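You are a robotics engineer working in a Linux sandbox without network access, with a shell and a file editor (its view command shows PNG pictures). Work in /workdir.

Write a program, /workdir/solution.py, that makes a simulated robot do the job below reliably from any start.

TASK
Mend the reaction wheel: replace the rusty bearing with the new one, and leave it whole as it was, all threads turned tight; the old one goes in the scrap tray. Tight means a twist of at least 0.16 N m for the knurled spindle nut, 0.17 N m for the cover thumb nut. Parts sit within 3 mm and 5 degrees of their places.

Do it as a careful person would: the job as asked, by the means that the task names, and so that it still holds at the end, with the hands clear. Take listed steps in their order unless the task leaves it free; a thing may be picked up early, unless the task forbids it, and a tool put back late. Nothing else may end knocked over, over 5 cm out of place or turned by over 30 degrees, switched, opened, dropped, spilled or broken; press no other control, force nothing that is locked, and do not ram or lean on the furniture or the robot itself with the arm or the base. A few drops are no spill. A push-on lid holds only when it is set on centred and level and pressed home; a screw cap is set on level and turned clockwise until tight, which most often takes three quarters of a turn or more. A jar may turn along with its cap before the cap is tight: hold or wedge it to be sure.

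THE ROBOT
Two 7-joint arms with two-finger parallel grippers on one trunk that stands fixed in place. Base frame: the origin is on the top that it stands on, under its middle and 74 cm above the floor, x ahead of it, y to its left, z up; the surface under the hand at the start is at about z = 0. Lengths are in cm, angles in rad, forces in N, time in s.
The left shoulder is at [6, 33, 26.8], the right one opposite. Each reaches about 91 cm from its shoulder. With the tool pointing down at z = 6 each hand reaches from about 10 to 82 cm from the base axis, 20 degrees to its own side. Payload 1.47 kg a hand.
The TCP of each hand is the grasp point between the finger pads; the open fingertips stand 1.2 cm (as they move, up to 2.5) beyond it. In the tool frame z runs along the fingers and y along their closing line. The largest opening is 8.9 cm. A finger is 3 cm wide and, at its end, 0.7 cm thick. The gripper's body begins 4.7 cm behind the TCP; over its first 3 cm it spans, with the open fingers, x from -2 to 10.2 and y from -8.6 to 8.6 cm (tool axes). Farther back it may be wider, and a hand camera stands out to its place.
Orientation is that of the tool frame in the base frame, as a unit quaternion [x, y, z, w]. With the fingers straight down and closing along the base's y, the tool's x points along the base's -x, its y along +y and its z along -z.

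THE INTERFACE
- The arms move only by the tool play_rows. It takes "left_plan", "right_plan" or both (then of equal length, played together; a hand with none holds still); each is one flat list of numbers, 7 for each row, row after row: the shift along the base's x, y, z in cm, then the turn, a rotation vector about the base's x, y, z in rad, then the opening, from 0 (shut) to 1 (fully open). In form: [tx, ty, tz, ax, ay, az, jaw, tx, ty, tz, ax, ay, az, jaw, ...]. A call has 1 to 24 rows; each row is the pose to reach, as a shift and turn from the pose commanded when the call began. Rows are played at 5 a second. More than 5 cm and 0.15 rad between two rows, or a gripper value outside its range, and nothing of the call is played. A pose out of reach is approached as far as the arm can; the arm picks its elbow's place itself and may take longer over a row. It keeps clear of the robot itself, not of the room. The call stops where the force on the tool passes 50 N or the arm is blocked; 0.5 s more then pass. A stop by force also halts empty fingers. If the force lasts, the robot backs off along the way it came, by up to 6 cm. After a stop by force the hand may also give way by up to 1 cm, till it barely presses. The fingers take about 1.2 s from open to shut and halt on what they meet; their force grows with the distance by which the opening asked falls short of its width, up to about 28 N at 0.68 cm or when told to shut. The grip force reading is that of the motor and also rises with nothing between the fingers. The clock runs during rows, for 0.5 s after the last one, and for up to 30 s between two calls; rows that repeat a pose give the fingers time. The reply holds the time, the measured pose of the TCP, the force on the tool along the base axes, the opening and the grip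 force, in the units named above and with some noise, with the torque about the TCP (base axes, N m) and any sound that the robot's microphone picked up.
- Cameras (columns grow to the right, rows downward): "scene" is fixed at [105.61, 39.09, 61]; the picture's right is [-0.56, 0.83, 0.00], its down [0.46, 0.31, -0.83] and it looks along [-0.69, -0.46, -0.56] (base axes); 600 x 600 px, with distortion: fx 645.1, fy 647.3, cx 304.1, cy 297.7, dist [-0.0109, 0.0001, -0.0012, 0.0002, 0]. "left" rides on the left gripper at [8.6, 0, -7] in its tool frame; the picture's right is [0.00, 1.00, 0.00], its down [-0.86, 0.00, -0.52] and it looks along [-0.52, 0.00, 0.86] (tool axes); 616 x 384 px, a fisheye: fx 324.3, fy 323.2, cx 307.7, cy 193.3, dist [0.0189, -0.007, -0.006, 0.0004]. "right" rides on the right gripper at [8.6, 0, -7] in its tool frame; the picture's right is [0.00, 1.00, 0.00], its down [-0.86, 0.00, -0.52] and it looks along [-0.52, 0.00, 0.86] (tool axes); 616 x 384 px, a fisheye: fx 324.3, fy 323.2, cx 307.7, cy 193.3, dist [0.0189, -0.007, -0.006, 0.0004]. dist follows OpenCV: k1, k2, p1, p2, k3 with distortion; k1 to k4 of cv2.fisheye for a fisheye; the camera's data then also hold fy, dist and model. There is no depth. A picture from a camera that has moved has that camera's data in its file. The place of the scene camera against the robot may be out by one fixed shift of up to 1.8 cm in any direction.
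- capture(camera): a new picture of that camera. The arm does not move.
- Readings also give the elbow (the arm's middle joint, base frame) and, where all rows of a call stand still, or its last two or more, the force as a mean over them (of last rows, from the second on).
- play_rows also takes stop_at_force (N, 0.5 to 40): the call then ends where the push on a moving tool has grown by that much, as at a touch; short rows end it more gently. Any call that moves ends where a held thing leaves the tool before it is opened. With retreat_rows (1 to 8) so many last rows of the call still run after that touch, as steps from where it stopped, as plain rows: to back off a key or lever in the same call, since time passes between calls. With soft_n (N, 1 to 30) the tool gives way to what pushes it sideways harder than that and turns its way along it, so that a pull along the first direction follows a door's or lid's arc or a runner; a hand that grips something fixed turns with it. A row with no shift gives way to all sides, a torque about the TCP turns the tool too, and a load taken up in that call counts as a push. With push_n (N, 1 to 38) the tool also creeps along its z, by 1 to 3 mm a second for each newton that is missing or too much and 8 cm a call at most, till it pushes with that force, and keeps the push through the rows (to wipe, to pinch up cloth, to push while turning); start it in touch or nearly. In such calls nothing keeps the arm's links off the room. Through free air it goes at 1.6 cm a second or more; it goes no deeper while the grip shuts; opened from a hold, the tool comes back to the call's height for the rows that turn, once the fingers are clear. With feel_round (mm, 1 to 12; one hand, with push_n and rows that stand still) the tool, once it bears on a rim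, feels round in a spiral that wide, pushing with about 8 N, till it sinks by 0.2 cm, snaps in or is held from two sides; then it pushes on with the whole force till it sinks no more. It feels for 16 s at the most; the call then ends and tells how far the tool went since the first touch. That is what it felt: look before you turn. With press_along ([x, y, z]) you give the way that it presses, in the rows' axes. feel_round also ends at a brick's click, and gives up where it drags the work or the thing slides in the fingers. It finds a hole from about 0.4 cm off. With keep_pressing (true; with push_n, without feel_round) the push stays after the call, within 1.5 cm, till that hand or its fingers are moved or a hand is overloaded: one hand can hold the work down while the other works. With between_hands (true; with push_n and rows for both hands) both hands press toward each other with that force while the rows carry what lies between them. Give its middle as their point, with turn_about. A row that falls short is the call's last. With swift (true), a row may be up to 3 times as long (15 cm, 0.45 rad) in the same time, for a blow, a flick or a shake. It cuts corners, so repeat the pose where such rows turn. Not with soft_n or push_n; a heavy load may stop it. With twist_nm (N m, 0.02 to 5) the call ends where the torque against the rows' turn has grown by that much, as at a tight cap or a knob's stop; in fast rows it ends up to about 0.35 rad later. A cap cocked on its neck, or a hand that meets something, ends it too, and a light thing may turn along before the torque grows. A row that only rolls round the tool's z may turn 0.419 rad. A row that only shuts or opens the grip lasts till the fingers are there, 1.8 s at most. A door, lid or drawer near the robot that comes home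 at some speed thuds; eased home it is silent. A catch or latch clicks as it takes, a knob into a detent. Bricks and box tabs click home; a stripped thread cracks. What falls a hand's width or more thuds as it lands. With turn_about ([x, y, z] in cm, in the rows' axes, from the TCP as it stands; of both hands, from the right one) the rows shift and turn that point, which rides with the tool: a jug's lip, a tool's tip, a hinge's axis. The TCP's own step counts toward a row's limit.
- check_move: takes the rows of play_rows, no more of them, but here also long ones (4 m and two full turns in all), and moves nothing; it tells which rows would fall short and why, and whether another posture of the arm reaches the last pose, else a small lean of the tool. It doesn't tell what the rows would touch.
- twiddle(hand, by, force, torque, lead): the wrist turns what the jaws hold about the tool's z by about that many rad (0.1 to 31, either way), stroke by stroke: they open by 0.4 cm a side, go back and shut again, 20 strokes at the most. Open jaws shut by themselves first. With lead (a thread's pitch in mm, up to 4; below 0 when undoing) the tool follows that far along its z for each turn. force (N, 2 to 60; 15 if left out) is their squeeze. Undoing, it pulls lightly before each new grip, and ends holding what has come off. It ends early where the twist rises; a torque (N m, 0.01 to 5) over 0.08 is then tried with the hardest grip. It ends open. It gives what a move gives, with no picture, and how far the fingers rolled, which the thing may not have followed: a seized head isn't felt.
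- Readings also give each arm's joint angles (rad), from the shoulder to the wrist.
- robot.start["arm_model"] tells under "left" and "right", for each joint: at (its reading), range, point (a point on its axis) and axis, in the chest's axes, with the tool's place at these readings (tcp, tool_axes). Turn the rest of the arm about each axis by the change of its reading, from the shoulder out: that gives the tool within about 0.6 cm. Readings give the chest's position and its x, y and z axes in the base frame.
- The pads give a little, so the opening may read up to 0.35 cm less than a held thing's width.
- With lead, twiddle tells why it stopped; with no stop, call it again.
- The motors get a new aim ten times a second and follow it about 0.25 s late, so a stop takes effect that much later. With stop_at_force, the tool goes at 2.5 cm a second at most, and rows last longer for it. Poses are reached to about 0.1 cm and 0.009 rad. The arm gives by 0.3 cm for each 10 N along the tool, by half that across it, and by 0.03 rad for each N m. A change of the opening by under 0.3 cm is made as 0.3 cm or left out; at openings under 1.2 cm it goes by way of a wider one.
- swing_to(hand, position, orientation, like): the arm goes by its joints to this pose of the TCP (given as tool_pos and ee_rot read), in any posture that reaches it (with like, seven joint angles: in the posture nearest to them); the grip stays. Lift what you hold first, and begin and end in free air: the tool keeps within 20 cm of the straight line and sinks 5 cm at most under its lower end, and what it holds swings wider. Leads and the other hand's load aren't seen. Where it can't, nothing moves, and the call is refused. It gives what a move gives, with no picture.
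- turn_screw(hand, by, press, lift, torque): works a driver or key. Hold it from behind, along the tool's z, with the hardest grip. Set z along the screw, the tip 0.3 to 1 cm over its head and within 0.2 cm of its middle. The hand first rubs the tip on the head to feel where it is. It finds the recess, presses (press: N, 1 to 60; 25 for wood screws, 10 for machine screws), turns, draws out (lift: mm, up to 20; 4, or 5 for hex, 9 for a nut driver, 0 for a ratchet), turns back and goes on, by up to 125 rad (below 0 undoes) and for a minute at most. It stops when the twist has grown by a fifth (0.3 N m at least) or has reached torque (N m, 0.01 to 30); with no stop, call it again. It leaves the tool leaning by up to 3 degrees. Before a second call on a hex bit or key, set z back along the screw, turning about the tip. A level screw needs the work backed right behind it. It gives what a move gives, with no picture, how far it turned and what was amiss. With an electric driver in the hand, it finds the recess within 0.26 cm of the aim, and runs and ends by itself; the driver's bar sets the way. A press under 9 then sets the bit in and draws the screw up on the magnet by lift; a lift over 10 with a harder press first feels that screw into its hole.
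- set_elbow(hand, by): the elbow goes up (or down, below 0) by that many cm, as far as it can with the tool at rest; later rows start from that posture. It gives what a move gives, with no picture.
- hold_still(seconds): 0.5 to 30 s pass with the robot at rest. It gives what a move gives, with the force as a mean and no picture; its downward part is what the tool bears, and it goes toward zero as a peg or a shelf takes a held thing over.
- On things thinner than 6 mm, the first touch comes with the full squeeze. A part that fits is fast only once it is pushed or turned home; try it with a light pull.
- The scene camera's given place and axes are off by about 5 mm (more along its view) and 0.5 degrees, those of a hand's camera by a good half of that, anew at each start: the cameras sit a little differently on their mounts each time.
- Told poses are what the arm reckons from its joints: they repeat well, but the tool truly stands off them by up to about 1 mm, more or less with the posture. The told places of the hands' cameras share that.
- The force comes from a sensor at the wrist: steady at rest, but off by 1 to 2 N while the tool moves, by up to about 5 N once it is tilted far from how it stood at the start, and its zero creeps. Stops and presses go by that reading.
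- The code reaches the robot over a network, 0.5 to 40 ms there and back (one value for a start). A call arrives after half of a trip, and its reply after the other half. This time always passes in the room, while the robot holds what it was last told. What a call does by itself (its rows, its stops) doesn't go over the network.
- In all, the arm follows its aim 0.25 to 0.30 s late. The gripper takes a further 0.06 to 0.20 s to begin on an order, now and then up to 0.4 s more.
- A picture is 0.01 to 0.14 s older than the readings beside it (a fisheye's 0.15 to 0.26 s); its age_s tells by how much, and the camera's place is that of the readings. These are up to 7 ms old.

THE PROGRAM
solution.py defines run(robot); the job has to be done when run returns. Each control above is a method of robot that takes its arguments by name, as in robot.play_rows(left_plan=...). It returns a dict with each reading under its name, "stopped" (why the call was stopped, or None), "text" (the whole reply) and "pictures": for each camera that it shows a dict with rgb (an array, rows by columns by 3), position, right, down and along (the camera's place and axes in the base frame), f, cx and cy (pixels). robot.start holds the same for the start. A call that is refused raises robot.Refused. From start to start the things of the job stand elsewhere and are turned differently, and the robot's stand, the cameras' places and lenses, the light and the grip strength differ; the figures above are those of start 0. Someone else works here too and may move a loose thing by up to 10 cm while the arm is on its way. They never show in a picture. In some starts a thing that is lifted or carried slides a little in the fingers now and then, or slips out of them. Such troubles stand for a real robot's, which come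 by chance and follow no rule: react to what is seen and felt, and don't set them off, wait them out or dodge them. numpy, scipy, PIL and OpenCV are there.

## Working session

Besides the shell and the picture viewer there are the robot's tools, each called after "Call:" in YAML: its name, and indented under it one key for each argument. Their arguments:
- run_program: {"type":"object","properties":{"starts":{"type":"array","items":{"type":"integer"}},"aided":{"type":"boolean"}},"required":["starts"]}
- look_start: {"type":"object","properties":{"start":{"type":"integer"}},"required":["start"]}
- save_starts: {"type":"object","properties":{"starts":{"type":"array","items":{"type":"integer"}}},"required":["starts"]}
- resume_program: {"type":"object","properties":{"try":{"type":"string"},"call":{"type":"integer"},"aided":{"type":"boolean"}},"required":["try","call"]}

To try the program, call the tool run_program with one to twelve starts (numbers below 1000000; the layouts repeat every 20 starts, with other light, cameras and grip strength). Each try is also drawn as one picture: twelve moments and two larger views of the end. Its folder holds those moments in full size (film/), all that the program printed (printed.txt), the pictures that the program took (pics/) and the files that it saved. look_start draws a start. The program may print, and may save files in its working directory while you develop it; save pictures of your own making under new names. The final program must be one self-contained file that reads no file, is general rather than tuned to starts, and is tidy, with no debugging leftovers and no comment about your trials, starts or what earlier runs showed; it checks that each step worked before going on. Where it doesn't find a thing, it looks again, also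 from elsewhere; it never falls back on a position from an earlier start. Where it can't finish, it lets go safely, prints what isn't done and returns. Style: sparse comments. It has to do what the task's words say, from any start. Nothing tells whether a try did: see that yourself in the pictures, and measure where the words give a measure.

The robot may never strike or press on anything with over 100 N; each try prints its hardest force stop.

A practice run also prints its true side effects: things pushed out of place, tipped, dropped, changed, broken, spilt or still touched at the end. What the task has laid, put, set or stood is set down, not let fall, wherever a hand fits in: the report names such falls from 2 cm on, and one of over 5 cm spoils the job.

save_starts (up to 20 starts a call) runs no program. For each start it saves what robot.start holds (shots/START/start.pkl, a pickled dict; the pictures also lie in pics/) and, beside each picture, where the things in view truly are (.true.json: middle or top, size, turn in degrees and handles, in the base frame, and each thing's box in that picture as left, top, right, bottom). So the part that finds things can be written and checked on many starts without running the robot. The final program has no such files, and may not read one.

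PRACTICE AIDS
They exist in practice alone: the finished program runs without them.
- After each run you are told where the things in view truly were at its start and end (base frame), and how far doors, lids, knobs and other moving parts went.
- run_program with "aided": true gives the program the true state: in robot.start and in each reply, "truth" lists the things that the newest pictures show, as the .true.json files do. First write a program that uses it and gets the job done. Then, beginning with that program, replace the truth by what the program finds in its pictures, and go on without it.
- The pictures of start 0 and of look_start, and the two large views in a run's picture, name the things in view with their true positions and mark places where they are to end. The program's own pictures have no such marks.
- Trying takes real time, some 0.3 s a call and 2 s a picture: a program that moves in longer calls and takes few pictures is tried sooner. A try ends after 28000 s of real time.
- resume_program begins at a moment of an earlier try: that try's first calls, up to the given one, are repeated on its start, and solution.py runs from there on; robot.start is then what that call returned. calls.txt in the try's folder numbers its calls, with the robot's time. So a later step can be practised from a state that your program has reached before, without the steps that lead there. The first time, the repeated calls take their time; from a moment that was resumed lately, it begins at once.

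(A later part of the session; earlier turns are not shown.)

```bash
cd /workdir && cat src/e_arm.py src/f_room.py
```

```text
TURNING_LEAN = -0.4


class Pose:
    """A tool pose: the TCP, the camera side's direction (not wrapped), and a lean of the fingers that way."""

    def __init__(self, place, heading, lean=0.0):
        self.place, self.heading, self.lean = np.array(place, float), float(heading), float(lean)

    @property
    def axes(self):
        return about_z(self.heading) @ turn([0, -self.lean, 0]) @ np.diag([1.0, -1.0, -1.0])

    def raised(self, by):
        return Pose(self.place + by * UP, self.heading, self.lean)

    def at_height(self, z):
        return Pose(at(self.place, z), self.heading, self.lean)

    def rolled_to(self, heading):
        return Pose(self.place, heading, self.lean)

    def resembles(self, other):
        return abs(self.heading - other.heading) < 0.5 and abs(self.lean - other.lean) < 0.1 and gap(self.place, other.place) < 2

    def toward(self, other, step=4.0, swing=0.13, pivot=None):
        """Rows from here to the other pose: straight, or curving round a pivot."""
        a, b = (np.array([*p.place, p.heading, p.lean]) for p in (self, other))
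        length, angle = norm(b[:3] - a[:3]), norm(b[3:] - a[3:])
        if pivot is not None:
            for q in a, b:
                q[:2] = gap(q, pivot), bearing_of(q[:2] - pivot[:2])
            length = norm([b[0] - a[0], max(a[0], b[0]) * (b[1] - a[1]), b[2] - a[2]])
        count = max(1, math.ceil(max(length / step, angle / swing) - 1e-6))
        rows = [a + (b - a) * (i + 1) / count for i in range(count)]
        return [Pose(q[:3] if pivot is None else at(pivot + q[0] * ray(q[1]), q[2]), q[3], q[4]) for q in rows]


def plain_grip(part, heading, lean, slant):
    """Holds the part by its axis at a slant to it, with the fingertips as deep as without a slant."""
    tip, own = finger_reach(part.width), Pose(UP, heading, lean - slant).axes
    rise = part.grip - tip + tip * math.cos(slant) + 1.4 * abs(math.sin(slant))
    back = (rise - part.height + 0.4) * math.tan(slant)
    return Pose(part.centre - (rise - part.height / 2) * own[:, 2] - back * own[:, 0], heading, lean)


def tumbled_grip(part, heading, turning):
    """Holds a small part that lies on its side or its head; `turning` leaves room for a quarter turn."""
    now, then = (part.radius, part.waist) if part.tilt < 2.4 else (part.height - part.waist, part.radius)
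    pose, deep, aside = Pose(part.place + part.waist * part.axes[:, 2], heading), now - 0.2, 0.0
    if turning:
        pose.lean = TURNING_LEAN
        leans = TURNING_LEAN + np.array([0, PI / 2])
        deep, aside = np.linalg.solve(np.c_[np.cos(leans), -np.sin(leans)], (now - 0.1, then) - 1.5 * np.abs(np.sin(leans)))
    pose.place += pose.axes @ (aside, 0, deep - finger_reach(part.width))
    return pose


def grips(part, azimuth):
    """(cost, pose) for the ways to take hold of a part as it lies."""
    up, headings = part.axes[:, 2], list(azimuth + np.arange(-2.1, 2.2, 0.3))
    for line in [up] * (part.tilt > 0.05) + [part.axes[:, 0]] * part.keyed:
        headings += [azimuth + wrap(bearing_of(line) - azimuth, PI) + k * PI for k in (-1, 0, 1)]
    for heading in headings:
        skew, along = abs(up @ ray(heading + PI / 2)), math.atan2(-up @ ray(heading), up[2])
        if skew > 0.17:
            continue
        cost = 10 * skew + 3 * (part.keyed and abs(part.axes[:, 0] @ ray(heading + PI / 2)) > 0.02)
        if part.tilt > 0.9 and part.radius < 2:
            yield cost + 6, tumbled_grip(part, heading, False)
            if along < 0 or part.tilt > 2.4:
                yield cost, tumbled_grip(part, heading, True)
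            continue
        for slant in (0, 0.2, 0.35, 0.5, 0.7, -0.2, -0.35):
            if -0.45 < along + slant < 0.95 and not (slant and part.seated):
                pose = plain_grip(part, heading, along + slant, slant)
                for aside in (0,) if part.seated else (0, -0.9, 0.9):
                    yield (cost + 4 * bool(slant or aside) + 4 * abs(slant) + 2 * abs(aside),
                           Pose(pose.place + aside * pose.axes[:, 0], heading, pose.lean))


class Load:
    """A held part and its pose in the tool frame."""

    def __init__(self, part):
        self.part, self.offset, self.axes = part, part.grip * UP, np.diag([1.0, -1.0, -1.0])

    def note(self, arm, place, axes):
        """Takes over a pose in the room, squared up and centred as the pads leave it."""
        centre, axes = (place + axes[:, 2] * self.part.height / 2 - arm.place) @ arm.axes, arm.axes.T @ axes
        up = axes[:, 2] * (1, 0, 1) / norm(axes[::2, 2])
        self.offset, self.axes = centre * (1, 0, 1) - up * self.part.height / 2, turn(np.cross(axes[:, 2], up)) @ axes
        return self

    @property
    def lean(self):
        """The lean of the tool at which the part is level."""
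        lean = math.atan2(self.axes[0, 2], -self.axes[2, 2])
        return lean if abs(lean) > 0.02 else 0.0

    @property
    def askew(self):
        return abs(self.lean) > 0.06 or abs(self.offset[0]) > 0.4

    def resting(self):
        """The lean at which to lay the part down, as near to upright as can be, and its underside's height then."""
        part = self.part
        for quarters, z in ((0, 0.0), (1, part.radius), (-1, part.radius), (2, part.height)):
            lean = wrap(self.lean - quarters * PI / 2)
            if -0.5 < lean < 1.25 or part.radius > 2:
                break
        return float(np.clip(lean, -0.5, 1.25)), z

    def pose_for(self, place, heading, lean=None):
        pose = Pose(place, heading, self.lean if lean is None else lean)
        pose.place = pose.place - pose.axes @ self.offset
        return pose

    def heading_for(self, yaw):
        return yaw - bearing_of(Pose(UP, 0, self.lean).axes @ self.axes[:, 0])


class Arm:
    OPEN = 8.88

    def __init__(self, robot, name):
        self.robot, self.name = robot, name
        self.side = 1 if name == "left" else -1
        self.shoulder = np.array([6.0, 33.0 * self.side, 26.8])
        self.mount, self.calibrated = np.zeros(6), False
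        self.opening, self.load = self.OPEN, None
        self.read(robot.start)
        self.aim_at_reading()

    def read(self, reply):
        def value(key):
            return reply[f"{self.name}_{key}"]

        self.place, self.axes = np.array(value("tool_pos")), Rotation.from_quat(value("ee_rot")).as_matrix()
        self.force = np.array(reply.get(f"{self.name}_mean force", value("wrist_force")))
        self.width, self.elbow = value("grip_width"), np.array(value("elbow"))
        self.roll = self.side * value("joint angles")[6]

    def aim_at_reading(self):
        guess = self.azimuth(self.place) + self.roll
        heading = guess + wrap(bearing_of(self.axes[:, 1]) + PI / 2 - guess)
        self.pose = Pose(self.place, heading, math.atan2(self.axes[:, 2] @ ray(heading), -self.axes[2, 2]))
        self.aim_place, self.aim_axes = self.place, self.axes

    def azimuth(self, point):
        return bearing_of(np.asarray(point)[:2] - self.shoulder[:2])

    def roll_for(self, pose):
        return pose.heading - self.azimuth(pose.place)

    def polar(self, radius, azimuth, z, roll=0.0):
        return Pose(at(self.shoulder + radius * ray(azimuth), z), azimuth + roll)

    def wrist(self, pose):
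        fingers, out = pose.axes[:, 2], ray(self.azimuth(pose.place))
        return pose.place - 24.7 * fingers - 7.6 * (out - (out @ fingers) * fingers)

    def in_range(self, pose):
        wrist = self.wrist(pose) - self.shoulder
        clear_of_other = gap(pose.place, self.shoulder * (1, -1, 1)) > 19
        return 10.3 < norm(wrist) < 62.5 and norm(wrist[:2]) > 7.5 and wrist @ ray(self.azimuth(pose.place)) > 4 and clear_of_other

    def forearm(self, pose):
        """Points along the forearm, with the elbow taken to stand high."""
        wrist = self.wrist(pose)
        way = wrist - self.shoulder
        span = min(norm(way), 64.0)
        rise = math.acos(np.clip((29.8 ** 2 + span ** 2 - 35.1 ** 2) / (2 * 29.8 * span), -1, 1))
        rise += math.atan2(way[2], math.hypot(way[0], way[1]))
        elbow = self.shoulder + 29.8 * (math.cos(rise) * ray(bearing_of(way)) + math.sin(rise) * UP)
        return wrist + (elbow - wrist) * np.array([[0.0], [0.2], [0.4], [0.7]])

    def plan(self, poses, openings):
        rows, before = [], np.zeros(3)
        for pose, opening in zip(poses, openings):
            swing = rotvec(pose.axes @ self.aim_axes.T)
            other_way = swing * (1 - 2 * PI / max(norm(swing), 1e-9))
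            before = min(swing, other_way, key=lambda v: norm(v - before)) if norm(swing) > 0.1 else swing
            rows += [*(pose.place - self.aim_place), *before, min(opening / self.OPEN, 1.0)]
        return [float(v) for v in rows]

    def can_follow(self, poses):
        poses = poses[::-1][::len(poses) // 20 + 1][::-1]
        try:
            reply = self.robot.check_move(**{f"{self.name}_plan": self.plan(poses, [self.opening] * len(poses))})
        except self.robot.Refused:
            return False
        return "fall short" not in reply["text"]

    def play(self, poses, openings=None, **options):
        """Goes through the poses. Returns whether a stop that the options asked for ended it."""
        openings = openings or [self.opening] * len(poses)
        for i in range(0, len(poses), 24):
            rows = slice(i, i + 24)
            reply = self.robot.play_rows(**{f"{self.name}_plan": self.plan(poses[rows], openings[rows])}, **options)
            if self.played(reply, poses[rows], openings[rows][-1], "push_n" in options):
                return True
        return False

    def played(self, reply, poses, opening, pressed=False):
        start, stop = self.pose, reply["stopped"] or ""
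        fell_short = "out of reach" in reply["text"]
        self.read(reply)
        self.opening = opening
        if "on the row's line" in stop:
            way = poses[-1].place - start.place
            place = start.place + way * ((self.place - start.place) @ way) / (way @ way)
            self.pose = Pose(place, start.heading, start.lean)
            self.aim_place = place
        elif stop or fell_short or pressed:
            self.aim_at_reading()
        else:
            self.pose = poses[-1]
            self.aim_place, self.aim_axes = self.pose.place, self.pose.axes
        if self.load and ("left the tool" in stop or self.width < self.load.part.width - 1.0):
            part, self.load = self.load.part, None
            part.place, part.axes, part.seated = at(self.place, 0), np.eye(3), False
            raise Slipped(f"the {part.name} slipped out of the fingers")
        if "passed its limit" in stop or "blocked" in stop:
            raise Trouble(f"the {self.name} arm met something")
        if fell_short:
            raise OutOfReach(f"the {self.name} arm fell short")
        return bool(stop)

    def go(self, pose, step=4.0, rest=0):
        self.play(self.pose.toward(pose, step) + [pose] * rest)

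    def settle(self, pose, within=0.055):
        """Goes to the pose and trims away what the readings show to be left over."""
        self.go(pose, 2.5, rest=1)
        for _ in range(5):
            miss, twist = pose.place - self.place, rotvec(pose.axes @ self.axes.T)
            if norm(miss * (1, 1, 0.4)) < within and norm(twist) < 0.007:
                break
            self.aim_place, self.aim_axes = self.aim_place - 0.7 * miss, turn(-0.7 * twist) @ self.aim_axes
            self.play([pose, pose])

    def feel_to(self, z, force, step=0.2):
        """Moves straight up or down to a height; returns whether it met resistance first."""
        return self.play(self.pose.toward(self.pose.at_height(z), step), stop_at_force=force)

    def set_opening(self, opening):
        self.play([self.pose], [opening])

    def twist(self, by, torque, pitch):
        """Turns what lies between the fingers clockwise. Returns whether it stood still under the torque."""
        reply = self.robot.twiddle(hand=self.name, by=by, force=60, torque=torque, lead=10 * pitch)
        self.read(reply)
        self.aim_at_reading()
        self.opening = self.width
        return "rose to the torque" in (reply["stopped"] or "") and abs(float(reply["fingers rolled"])) < 0.08

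    def pause(self):
        self.read(self.robot.hold_still(seconds=0.5))
        return self.force

    def look(self):
        self.pause()
        picture = self.robot.capture(camera=self.name)["pictures"][self.name]
        return Shot(picture, self.place, self.axes, self.width, self.mount)

    def tend_elbow(self, goal):
        """Keeps the elbow high, except for a goal so near the shoulder that it is reached only with the elbow out."""
        by = 25 * (self.elbow[2] < self.forearm(self.pose)[-1, 2] - 6)
        if norm(self.wrist(goal) - self.shoulder) < 13.2:
            by = self.shoulder[2] - 3 - self.elbow[2] if gap(self.place, goal.place) < 3 else by
        if abs(by) > 2:
            with contextlib.suppress(self.robot.Refused):
                self.read(self.robot.set_elbow(hand=self.name, by=by))


def play_together(robot, paths):
    count = max(map(len, paths.values()))
    for i in range(0, count, 24):
        rows = {arm: (path + path[-1:] * (count - len(path)))[i:i + 24] for arm, path in paths.items()}
        reply = robot.play_rows(**{f"{arm.name}_plan": arm.plan(poses, [arm.opening] * 24) for arm, poses in rows.items()})
        for arm in rows:
            arm.read(reply)
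            arm.aim_at_reading()
        for arm, poses in rows.items():
            arm.played(reply, poses, arm.opening)


class Block:
    """An upright box with rounded corners that stands on the table; with `wall`, a hollow one."""

    def __init__(self, centre, top, radius=0.0, half=(0.0, 0.0), yaw=0.0, wall=np.inf):
        self.centre, self.frame = at(centre, 0), about_z(yaw)
        self.top, self.radius, self.half, self.wall = top, radius, half, wall

    def distance(self, points):
        x, y, z = np.moveaxis((points - self.centre) @ self.frame, -1, 0)
        side = beyond(np.abs(x) - self.half[0], np.abs(y) - self.half[1]) - self.radius
        return beyond(np.maximum(side, -side - self.wall), z - self.top)


STAND_BAR = Block((0, 0), 11, 1.0, (7, 1.5))
ROBOT_BLOCKS = [STAND_BAR, Block((0, 0), 8, 4.8), Block((-3, 0), 70, 1.8, (3, 0)),
                *(Block((6, 33 * s), top, radius) for s in EITHER for top, radius in ((3, 6.5), (32, 4.8)))]


def hand_balls(width):
    """Balls (x, y, z, radius) in the tool frame that fill the hand."""
    half, tip = width / 2, finger_reach(width)
    finger = [(x, half + 0.45, tip - 0.55, 0.6) for x in (-0.9, 0, 0.9)]
    finger += [(x, half + 0.7, tip - 2.2, 0.95) for x in (-0.7, 0.7)]
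    finger += [(0, half + 1.2, tip - 4.5, 1.7), (0, half + 1.9, -5.8, 2.2)]
    body = [(0, 0, -7.2, 2.6), (8.3, 0, -7.3, 2.7), (8.6, 0, -9.5, 2.8), (5, 0, -12, 2.5),
            (0, 0, -11.5, 4.6), (0, 0, -17, 5.5), (0, 0, -23, 5.5)]
    return np.array([(x, s * y, z, r) for x, y, z, r in finger for s in EITHER] + body)


class Room:
    """What is known to stand on the table."""

    def __init__(self, parts):
        self.parts = parts
        self.wheel, self.wheel_yaw, self.tray, self.tray_yaw, self.leaflet = None, 0.0, None, 0.0, None

    def wheel_blocks(self):
        if self.wheel is None:
            return []
        studs = [self.wheel + s * STUD_SPAN * ray(self.wheel_yaw) for s in EITHER]
        return [Block(self.wheel, 1.0, 0, (9, 6.5), self.wheel_yaw), Block(self.wheel, 5.2, 5.4, wall=0.45),
                Block(self.wheel, 2.9, 3.1), Block(self.wheel, 7.3, 0.6), *(Block(stud, 6.8, 0.4) for stud in studs),
                *(Block(stud, 5.2, 0, (1.4, 1.1), self.wheel_yaw) for stud in studs)]

    def over_plate(self, point):
        return self.wheel_blocks()[0].distance(at(point, 0)) < 0

    @staticmethod
    def part_blocks(part):
        if part.tilt > 0.15:
            return [Block(part.centre, part.centre[2] + part.radius * math.sin(part.tilt) + 0.7, part.radius + 0.2)]
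        z = part.place[2]
        ears = [Block(part.place, z + 0.37, 0, EAR[1], bearing_of(part.axes[:, 0]))] * part.keyed
        return ears + [Block(part.place, z + top, radius) for _, _, radius, _, top in part.body.solids]

    def obstacles(self, without=()):
        """`without` may name parts, blocks, and "wheel" for the wheel with all that sits on it."""
        found = ROBOT_BLOCKS + ([self.leaflet] if self.leaflet else [])
        if "wheel" not in without:
            found += self.wheel_blocks()
        if self.tray is not None:
            found += [Block(self.tray, TRAY[2], 0, (TRAY[0] / 2, TRAY[1] / 2), self.tray_yaw, 0.3)]
        for part in self.parts:
            if part.place is not None and part not in without and not (part.seated and "wheel" in without):
                found += self.part_blocks(part)
        return [o for o in found if o not in without]

    def in_tray(self, place):
        return (np.abs((place - self.tray) @ about_z(self.tray_yaw))[:2] < np.array(TRAY[:2]) / 2 - 1.0).all()

    def clearances(self, arm, poses, width, without=()):
        """The gap between the hand with its load and the nearest obstacle, for each pose."""
        balls = hand_balls(width)
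        if arm.load:
            part, without = arm.load.part, [*without, arm.load.part]
            rim = [at((part.radius - 0.4) * k * ray(a), 0.4) for a in np.arange(16) * PI / 8 for k in (0.5, 1)]
            balls = np.vstack([balls, np.c_[arm.load.offset + np.array(rim) @ arm.load.axes.T, [0.4] * len(rim)]])
        points = np.array([pose.place + balls[:, :3] @ pose.axes.T for pose in poses])
        forearms, obstacles = np.array([arm.forearm(pose) for pose in poses]), self.obstacles(without)
        return np.min([(o.distance(points) - balls[:, 3]).min(1) for o in obstacles]
                      + [o.distance(forearms).min(1) - 5.5 for o in obstacles if o not in ROBOT_BLOCKS], axis=0)

    def ways(self, arm, start, goal):
        """(cost, stops, pivot) for ways up, across and down; the hand rolls as it goes, or at one of some places."""
        def carried(pose, place):
            return Pose(place, arm.azimuth(place) + arm.roll_for(pose), pose.lean)

        for lift, sloped, pivot in itertools.product((0, 2.5, 5, 9, 15, 24), (False, True), (None, arm.shoulder)):
            a, b = (p.raised(lift) if sloped else p.at_height(max(start.place[2], goal.place[2]) + lift) for p in (start, goal))
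            cost, z = lift + 2 * sloped + 0.3 * (pivot is not None), min(a.place[2], b.place[2])
            yield cost, [start, a, b, goal], pivot
            places = [(0.6, a.place), (0.6, b.place), (3, at(self.wheel, z))]
            places += [(5, a.place + 10 * ray(angle)) for angle in np.arange(6) * PI / 3]
            for extra, place in places:
                yield cost + extra, [start, a, carried(a, place), carried(b, place), b, goal], pivot

    def lowered(self, arm, rows, without):
        """The rows sunk toward the height of their lower end, wherever there is room under the load."""
        rows = [arm.pose, *rows]
        heights = np.array([row.place[2] for row in rows])
        lows = heights.copy()
        for z in np.arange(min(heights[0], heights[-1]), heights.max(), 0.8)[::-1]:
            poses = [row.at_height(z) for row in rows]
            free = (self.clearances(arm, poses, arm.width, without) > 1.8) & list(map(arm.in_range, poses))
            lows = np.where(ndimage.minimum_filter1d(free, 3) & (lows < z + 0.81), np.minimum(z, lows), lows)
        lows[[0, -1]] = heights[[0, -1]]
        apart = np.abs(np.arange(len(rows)) - np.arange(len(rows))[:, None])
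        return [row.at_height(z) for row, z in zip(rows, np.minimum((lows - 3.0 * apart).max(1), heights))][1:]

    def route(self, arm, goal, without=()):
        """Rows that take the hand to the goal, as low as is safe; or None."""
        start = arm.pose
        width = arm.width if arm.load else arm.opening
        ends = self.clearances(arm, [start, goal], width, without)
        refusals = 0
        for _, stops, pivot in sorted(self.ways(arm, start, goal), key=lambda way: way[0]):
            legs = [(p, q) for p, q in zip(stops, stops[1:])
                    if norm(q.place - p.place) + abs(q.heading - p.heading) + abs(q.lean - p.lean) > 1e-6]
            fine = [start] + [r for p, q in legs for r in p.toward(q, 1.5, 0.15, pivot)]
            needed = np.full(len(fine), 1.5)
            for end, margin in zip((start, goal), ends):
                near = np.array([gap(p.place, end.place) < 3 for p in fine])
                needed[near] = np.minimum(needed[near], margin - 0.2)
            between = [p for p in fine if min(norm(p.place - start.place), norm(p.place - goal.place)) > 2]
            if arm.in_range(start) and arm.in_range(goal) and not all(map(arm.in_range, between[::2])):
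                continue
            if (self.clearances(arm, fine, width, without) < needed).any():
                continue
            rows = [start] * (not legs)
            for p, q in legs:
                rolling = norm(q.place - p.place) + abs(q.lean) + abs(p.lean) < 1e-6 and not arm.load
                rows += [p] * (rolling and not rows)
                rows += p.toward(q, 3.4 if arm.load else 4.2, 0.4 if rolling else 0.13, pivot) + [q]
            for choice in [self.lowered(arm, rows, without)] * bool(arm.load) + [rows]:
                if arm.can_follow(choice):
                    return choice
            refusals += 1
            if refusals > 7:
                break
        return None
```

```bash
cd /workdir && sed -n 1,420p src/g_job.py
```

```text
HOVER = 7.0
ROLL_LIMIT = 2.3
PATIENCE = 12
TIGHT_TWISTS = (0.25, 0.25, 0.25, 0.22, 0.22, 0.19)


class Job:
    def __init__(self, robot):
        self.robot = robot
        self.arms = [Arm(robot, "left"), Arm(robot, "right")]
        self.arm = self.main = self.arms[0]
        self.thumb_nuts = [ThumbNut(), ThumbNut()]
        self.cover, self.spindle_nut, self.flywheel = Cover(), SpindleNut(), Flywheel()
        self.old, self.new = OldBearing(), NewBearing()
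        self.stack = [*self.thumb_nuts, self.cover, self.spindle_nut, self.flywheel, self.old]
        self.room = Room([*self.stack, self.new])
        self.table = self.table_room = None
        self.taken_spots, self.failed_grips, self.lost = [], [], set()
        self.something_fell = False

    # Moving about

    def look(self):
        shot = self.arm.look()
        shot.screen = self.room.leaflet
        return shot

    def travel(self, goal, without=()):
        self.arm.tend_elbow(goal)
        rows = self.room.route(self.arm, goal, without)
        if rows is None:
            raise OutOfReach(f"no clear way for the {self.arm.name} arm to {goal.place.round()}")
        self.arm.play(rows + [goal])

    def use(self, arm):
        """Makes this the working arm and takes the other one out of its way."""
        if arm is not self.arm:
            self.travel(self.parked(self.arm))
            self.arm = arm

    @staticmethod
    def parked(arm):
        return arm.polar(30, 0.7 * arm.side, 38)

    def reachable(self, pose):
        """Asks the robot whether the arm can come down to the pose."""
        arm = self.arm
        high = arm.polar(np.clip(gap(pose.place, arm.shoulder), 28, 50), arm.azimuth(pose.place), 30)
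        rows = arm.pose.raised(3).toward(high, 12, 0.6, arm.shoulder) if gap(arm.pose.place, pose.place) > 25 else []
        before = rows[-1] if rows else arm.pose
        return arm.can_follow(rows + before.toward(pose.raised(HOVER), 12, 0.6, arm.shoulder) + [pose])

    def best_pose(self, options, width, without=(), least=0.3):
        """The pose of the cheapest (cost, arm, pose) option that has room and is in reach. Changes to its arm."""
        ranked = []
        for arm, group in itertools.groupby(options, key=lambda option: option[1]):
            group = [(cost + 0.4 * abs(arm.roll_for(pose)), pose) for cost, _, pose in group
                     if abs(arm.roll_for(pose)) < ROLL_LIMIT and arm.in_range(pose) and arm.in_range(pose.raised(HOVER))]
            if group:
                rooms = np.min([self.room.clearances(arm, [pose.raised(z) for _, pose in group], width, without)
                                for z in (0, 3, HOVER)], axis=0)
                ranked += [(cost - min(room, 2.5), arm, pose) for (cost, pose), room in zip(group, rooms) if room > least]
        failed = {arm: [] for arm in self.arms}
        for _, arm, pose in sorted(ranked, key=lambda option: option[0]):
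            nearby = [other for other in failed[arm] if gap(other.place, pose.place) < 4]
            if len(failed[arm]) < 30 and len(nearby) < 8 and not any(map(pose.resembles, nearby)):
                self.use(arm)
                if self.reachable(pose):
                    return pose
                failed[arm].append(pose)
        raise OutOfReach("no way to get the hand there")

    def views_over(self, point, z, rolls, reach=52):
        """Pictures from above a point with the hand rolled several ways, or from as near to that as there is room."""
        arm, shots = self.arm, []
        above = arm.polar(np.clip(gap(point, arm.shoulder), 22, reach), arm.azimuth(point), z)
        shifts = [0 * UP] + [size * ray(angle) for size in (4, 9) for angle in np.arange(6) * PI / 3]
        changes = sorted(itertools.product(shifts, (0, 0.35, -0.35, 0.7, -0.7)), key=lambda c: 0.12 * norm(c[0]) + abs(c[1]))
        for roll in sorted(rolls, reverse=arm.roll > 0):
            poses = [Pose(above.place + shift, above.heading + roll + more) for shift, more in changes if abs(roll + more) < 2.4]
            rooms = self.room.clearances(arm, poses, arm.opening)
            for pose in [p for p, room in zip(poses, rooms) if room > 1.0 and arm.in_range(p)][:3]:
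                try:
                    self.travel(pose)
                except Slipped:
                    raise
                except Trouble:
                    continue
                shots.append(self.look())
                break
        return shots

    # Getting to know the bench

    def sweep(self, radius, azimuth):
        """Both hands look round from high up."""
        shots = []
        play_together(self.robot, {a: a.pose.toward(a.pose.at_height(36)) for a in self.arms})
        senses = {a: math.copysign(1, a.roll) for a in self.arms}
        for i, roll in enumerate((2.3, 0.77, -0.77, -2.3)):
            goals = {a: a.polar(radius, azimuth * a.side, 36, roll * senses[a]) for a in self.arms}
            play_together(self.robot, {a: a.pose.toward(goal, 4, 0.4 if i else 0.13, a.shoulder) + [goal]
                                       for a, goal in goals.items()})
            shots += [a.look() for a in self.arms]
        return shots

    def survey(self):
        room, shots = self.room, []
        for radius, azimuth in ((28, -0.3), (46, -0.2), (32, 0.9)):
            shots += self.sweep(radius, azimuth)
            found = spot_wheel(shots)
            if found:
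                break
        else:
            raise Trouble("the wheel was not found")
        self.place_wheel(*found)
        backs = [room.wheel_yaw + s * PI / 2 + d for s in EITHER for d in np.arange(-0.56, 0.57, 0.08)]
        room.leaflet = Leaflet.spot(shots, room.wheel, backs)
        self.note_loose_things(shots)

        self.arm = self.main = max(self.arms, key=self.merit)
        idle = next(a for a in self.arms if a is not self.main)
        idle.play(idle.pose.toward(self.parked(idle), pivot=idle.shoulder))
        high = self.views_over(room.wheel, 34, (-2.2, -0.75, 0.75, 2.2), 48)
        for shot in shots + high:
            shot.screen = None
        room.leaflet = (Leaflet.spot(shots + high, room.wheel, backs)
                        or Leaflet.spot(shots + high, room.wheel, np.arange(0, 2 * PI, 0.08)))
        self.calibrate(high)
        self.note_loose_things(shots + high)
        self.map_table(shots + high)
        if room.tray is None:
            self.find_tray()
        if self.new.place is None:
            self.search(self.new)

    def place_wheel(self, centre, yaw):
        self.room.wheel, self.room.wheel_yaw = at(centre, 0), yaw
        for part in self.room.parts:
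            part.seat = at(centre, part.seat_z)
        for nut, side in zip(self.thumb_nuts, EITHER):
            nut.seat = nut.seat + side * STUD_SPAN * ray(yaw)
        for part in self.stack:
            part.place, part.axes, part.seated = part.seat, about_z(yaw), True

    def note_loose_things(self, shots):
        room = self.room
        for shot in shots:
            shot.screen = room.leaflet
        room.tray, room.tray_yaw = spot_tray(shots, room.wheel, 55) or (None, 0.0)
        rings = [at(xy, 0) for xy, score in spot_blue_rings(shots, room.wheel, 55) if score > 0.3]
        self.new.place = next((p for p in rings if room.wheel_blocks()[0].distance(p) > 1.0), None)

    def map_table(self, shots):
        """For each point of the table, how far bare top reaches round it."""
        self.table = Patch(self.room.wheel, 50, 0.5)
        room = ndimage.distance_transform_edt(np.pad(bare_table(shots, self.table, self.room.wheel), 1))[1:-1, 1:-1]
        room *= self.table.step
        regions, _ = ndimage.label(room > 2.5)
        beside_wheel = np.unique(regions[(self.table.away(self.room.wheel) < 17) & (regions > 0)])
        self.table_room = room * np.isin(regions, beside_wheel)

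    def free_rolls(self, arm, place, width, swivel=0.0):
        """The widest run of headings at which the hand has room at this place on the wheel."""
        headings = arm.azimuth(place) - swivel + np.linspace(-2.5, 2.5, 51)
        poses = [Pose(place + z * UP, heading) for z in (0, 4) for heading in headings]
        if not (arm.in_range(poses[0]) and arm.in_range(poses[0].raised(HOVER))):
            return headings[25], headings[25]
        strict, lax = (self.room.clearances(arm, poses, width, without).reshape(2, -1).min(0)
                       for without in (["wheel"], ["wheel", STAND_BAR]))
        run = headings[25:26]
        for margin in (0.7, 0.0, -0.6, -1.2):
            runs, count = ndimage.label((lax > 0.7) & (strict > margin))
            run = headings[runs == np.bincount(runs)[1:].argmax() + 1] if count else run
            if np.ptp(run) > 1.0:
                break
        return run[0], run[-1]

    def merit(self, arm):
        """How well an arm is placed for the job."""
        sites = [nut.seat + nut.grip * UP for nut in (*self.thumb_nuts, self.spindle_nut)]
        strokes = [np.ptp(self.free_rolls(arm, site, 4.0)) for site in sites]
        radii = [gap(site, arm.shoulder) for site in sites]
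        errands = [arm.in_range(Pose(at(p, 3), 0)) for p in (self.room.tray, self.new.place) if p is not None]
        return (3 * min(min(strokes), 2.5) + 0.3 * sum(strokes) + 0.7 * sum(errands)
                - 0.15 * max(0, 27 - min(radii)) - 0.1 * max(0, max(radii) - 50))

    def calibrate(self, high):
        """Fits the wheel's pose and the camera's mount together, from all sides and two distances."""
        room, arm = self.room, self.arm
        fit = Fit(high, WHEEL, room.wheel, about_z(room.wheel_yaw), [1, 1, 0.5, 0, 0, 0.1], (8, 6, 4, 3, 2)) if high else None
        if fit and fit.support > 0.25:
            self.place_wheel(fit.place, fit.yaw)
        shots = list(high)
        for heights in ((12.5, 16, 12.5, 16), (15, 13, 19, 13), (20, 14, 14, 20)):
            for roll, z in zip(sorted((-2.2, -0.75, 0.75, 2.2), reverse=arm.roll > 0), heights):
                shots += self.views_over(room.wheel, z, [roll], 66)
            if len(shots) < len(high) + 3:
                continue
            fit = Fit(shots, WHEEL, room.wheel, about_z(room.wheel_yaw),
                      [1, 1, 0.01, 0, 0, 0.1] + [0.3] * 3 + [0.005] * 3, (12, 9, 6, 4, 3, 2, 1.5))
            if fit.support > 0.35:
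                arm.mount[:], arm.calibrated = fit.mount, True
                self.place_wheel(fit.place, fit.yaw)
                return
        raise Trouble("the wheel could not be measured")

    # Finding loose things

    def open_to(self, part):
        """A test of whether the middle of the part can be at a point."""
        unsure = [p for p in self.room.parts if p is part or p in self.lost or part.radius > 2 and not p.seated]
        solids = self.room.obstacles([*unsure, STAND_BAR])
        return lambda point: (gap(point, part.seat) < 0.5
                              or all(solid.distance(point) > (-0.7 if part.radius > 2 else 0.2) for solid in solids))

    def sight(self, part, shots, near, span, bases=(0.0,)):
        """Looks for the part standing upright at one of some heights, and notes where it is."""
        lift = 0.05 if self.arm.calibrated and len(bases) == 1 else 0.3
        fit = find_standing(shots, part, near, span, bases, self.open_to(part), lift)
        if fit:
            part.place, part.axes, part.seated = fit.place, fit.axes, part.on_axis(fit, self.room.wheel_yaw)
            self.lost.discard(part)
        return fit

    def sight_fallen(self, part, shots, near, span):
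        """Looks for the part lying anyhow, and notes where it is."""
        fit = find_fallen(shots, part, near, span, self.open_to(part)) if len(shots) > 1 else None
        if fit:
            part.rest_at(fit)
            if part.reversible and part.axes[:, 2] @ (UP + 0.3 * ray(self.arm.azimuth(part.place))) < 0:
                part.place, part.axes = part.flipped(part.place, part.axes)
            part.seated = False
            self.lost.discard(part)
        return fit

    def sight_on_axis(self, part, shots):
        fit = self.sight(part, shots, part.seat, 0.4, np.arange(part.seat_z, part.entry_z, 0.3))
        return fit and part.seated

    def search(self, part):
        """Looks for a part from ever more places, and has a closer look at whatever seems to be it."""
        room = self.room
        near = room.wheel if part.place is None else part.place
        self.open_hand(Arm.OPEN)
        stations = [(self.arm, *station) for station in ((near, 18, 16), (near, 28, 28), (room.wheel, 30, 45))]
        stations += [(arm, arm.polar(42, arm.side * azimuth, 0).place, 30, 38)
                     for arm in sorted(self.arms, key=lambda a: a is not self.arm) for azimuth in (-0.6, 0.1, 0.9)]
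        for arm, point, z, span in stations:
            self.forget(part)
            self.use(arm)
            shots = self.views_over(point, z, (-1.9, 0, 1.9), 64 if z < 20 else 54)
            if shots and gap(point, part.seat) < span and self.sight_on_axis(part, shots):
                return
            for hunt in self.sight_fallen, self.sight:
                if shots and hunt(part, shots, point, span) and self.look_closely(part):
                    return
        self.forget(part)
        part.place = near
        raise Hopeless(f"the {part.name} was not found")

    def forget(self, part):
        self.lost.add(part)
        part.place, part.axes, part.seated = None, np.eye(3), False

    def look_closely(self, part):
        centre = part.centre
        shots = self.views_over(centre, centre[2] + (12 if part.radius > 2 else 9), (-1.7, 0, 1.7), 66)
        if shots and (gap(centre, part.seat) < 1 and self.sight_on_axis(part, shots)
                      or self.sight_fallen(part, shots, centre, 2 + 0.3 * part.radius) or self.sight(part, shots, centre, 3)):
            return True
        self.forget(part)
        return False

    def find_tray(self):
        room = self.room
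        near = room.wheel if room.tray is None else room.tray
        for point, z, span in ((near, 26, 25), (room.wheel, 33, 55), (self.arm.polar(30, 0, 0).place, 33, 50)):
            shots = self.views_over(point, z, (-1.9, 0, 1.9))
            found = shots and spot_tray(shots, point, span)
            if found:
                room.tray, room.tray_yaw = found
                return
        raise Trouble("the scrap tray was not found")

    # Picking up and laying down

    def open_hand(self, opening):
        if abs(self.arm.opening - opening) > 0.05:
            self.arm.set_opening(opening)

    def best_grip(self, part, arms, opening):
        options = [(cost + 12 * (arm is not self.main) + 5 * sum(map(pose.resembles, self.failed_grips)), arm, pose)
                   for arm in arms for cost, pose in grips(part, arm.azimuth(part.centre))]
        return self.best_pose(options, opening, [part, "wheel"] if part.seated else [part], 0.05)

    def pick_up(self, part, arms):
        for _ in range(4):
            standing = part.tilt < 0.01 and part.place[2] < 0.28
            opening = part.width + (2.2 if standing else 1.2)
            pose = self.best_grip(part, arms, opening)
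            self.travel(pose.raised(HOVER))
            if not standing:
                break
            self.open_hand(max(opening, 7.0))
            believed, ears = at(part.place, 0), bearing_of(part.axes[:, 0])
            shots = [self.look()]
            if not (self.sight(part, shots, believed, 1.5) or self.sight(part, shots, believed, 13)):
                self.search(part)
                continue
            part.place = at(part.place, 0)
            swing = wrap(bearing_of(part.axes[:, 0]) - ears, PI) * part.keyed
            if gap(part.place, believed) < 1.2 and abs(swing) < 0.15:
                pose = Pose(part.place + about_z(swing) @ (pose.place - believed), pose.heading + swing, pose.lean)
                break
        else:
            raise Trouble(f"the {part.name} does not stay where it is seen")
        self.open_hand(opening)
        self.come_down(pose, part)
        self.close_on(part)
        self.lift(part)

    def come_down(self, pose, part):
        """Brings the open fingers down round a part."""
        arm = self.arm
        arm.settle(pose.raised(2.8 if part.tilt < 0.1 else 3.8), 0.06)
        if arm.feel_to(pose.place[2], 7, 0.45):
            arm.feel_to(arm.pose.place[2] + 3, 20, 0.5)
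            if not part.seated:
                self.lost.add(part)
                self.failed_grips.append(pose)
            raise Trouble(f"the fingers met something at the {part.name}")

    def check_grip(self, part):
        if abs(self.arm.width - part.width) > 0.35:
            self.open_hand(part.width + 1.2)
            self.lost.add(part)
            raise Trouble(f"the fingers missed the {part.name}")

    def close_on(self, part):
        arm, free_force = self.arm, self.arm.force
        arm.play([arm.pose] * 2, [0, 0])
        self.check_grip(part)
        arm.load = Load(part).note(arm, part.place, part.axes)
        if part.seated and norm((arm.force - free_force)[:2]) > 3:
            self.give_way()

    def lift(self, part):
        """Draws the held part straight up, off its pin if it sits on one."""
        arm = self.arm
        on_wheel = self.room.over_plate(part.centre)
        top = arm.pose.place[2] + on_wheel * max(part.entry_z + 0.6 - part.centre[2] + part.height / 2, 0.0)
        for _ in range(5):
            if arm.pose.place[2] > top - 0.05 or not arm.feel_to(top, 14, 0.4):
                break
            self.give_way()
        else:
            raise Trouble(f"the {part.name} sticks")
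        part.seated = False
        arm.go(arm.pose.raised(1.2 if on_wheel else 3.4), 1.7)

    def give_way(self):
        """Moves sideways with whatever pushes on the held part."""
        arm = self.arm
        shift = np.clip(0.015 * at(arm.pause(), 0), -0.15, 0.15)
        arm.go(Pose(arm.pose.place + shift, arm.pose.heading, arm.pose.lean))

    def check_load(self):
        """Measures how the held part has slid or turned in the fingers. Returns whether it was seen."""
        arm, load, part = self.arm, self.arm.load, self.arm.load.part
        shots = [self.look()]
        place, axes = arm.place + arm.axes @ load.offset, arm.axes @ load.axes
        if part.pitch and self.something_fell:
            upright, on_head = (fit_held(shots, part, part.body, *pose) for pose in ((place, axes), part.flipped(place, axes)))
            if on_head.support > max(upright.support + 0.03, 0.38):
                load.note(arm, on_head.place, on_head.axes)
                return True
        fit = with_ears(shots, part, fit_held(shots, part, part.shape, place, axes), 0.4)
        if fit is None or fit.support < 0.35:
            return False
        offset = (fit.place - arm.place) @ arm.axes
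        if norm(fit.axes[:, 2] - axes[:, 2]) > 0.035:
            load.note(arm, fit.place, fit.axes)
        else:
            twist = wrap(fit.yaw - bearing_of(axes[:, 0]))
            load.offset = np.where(np.abs(offset - load.offset) > (0.2, np.inf, 0.2), offset, load.offset)
            load.axes = load.axes @ about_z(twist)
        return True

    def free_spots(self, part, arms, best_radius):
        """Places on bare table for a part: roomy, near the wheel, and with nothing to be carried over on the way."""
        room, points = self.room, self.table.points(0.0)
        space = np.min([o.distance(points) for o in room.obstacles([part])]
                       + [self.table.away(spot) - 4 for spot in [room.tray, *self.taken_spots]], axis=0)
        space = np.minimum(space, self.table_room) - part.radius
        score = np.minimum(space, 5.5) - 0.15 * self.table.away(room.wheel) - 50 * (space < 1.5)
        for arm in arms:
            radius = self.table.away(arm.shoulder)
            score -= 30 * np.maximum(0.3 - (points[..., 0] - arm.shoulder[0]) / (radius + 1), 0)
            score -= 0.5 * np.maximum(np.abs(radius - best_radius[0]) - best_radius[1], 0) + 50 * (np.abs(radius - 44) > 24)
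        for tall in ROBOT_BLOCKS + [room.leaflet] * bool(room.leaflet):
            score -= 0.4 * np.maximum(13 - tall.distance(points + 10 * UP), 0)
        ways = points - room.wheel
        for other in [p for p in room.parts if p is not part and p.place is not None and not p.seated]:
            share = np.clip(ways @ (other.place - room.wheel) / ((ways ** 2).sum(-1) + 1), 0, 1)
            passing = np.linalg.norm(room.wheel + ways * share[..., None] - at(other.place, 0), axis=-1)
            score -= 3 * (passing < part.radius + other.radius + 1)
        return [at(xy, 0) for xy, _ in self.table.peaks(score, 5, 8, -20)]

    def put_aside(self, part, arms=None):
        """Lays a part on a free bit of table that the given arms can reach."""
        self.hold(part)
        arm, load = self.arm, self.arm.load
        lean, z = load.resting()
        options = []
        for rank, spot in enumerate(self.free_spots(part, arms or {arm, self.main}, (53, 4) if lean > 0.8 else (43, 15))):
            for roll in np.arange(-1.8, 1.9, 0.3):
                pose = load.pose_for(at(spot, z), arm.azimuth(spot) + roll, lean)
                top_inward = -(pose.axes @ load.axes[:, 2]) @ ray(arm.azimuth(spot))
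                options.append((0.7 * rank + 3 * top_inward, arm, pose))
```

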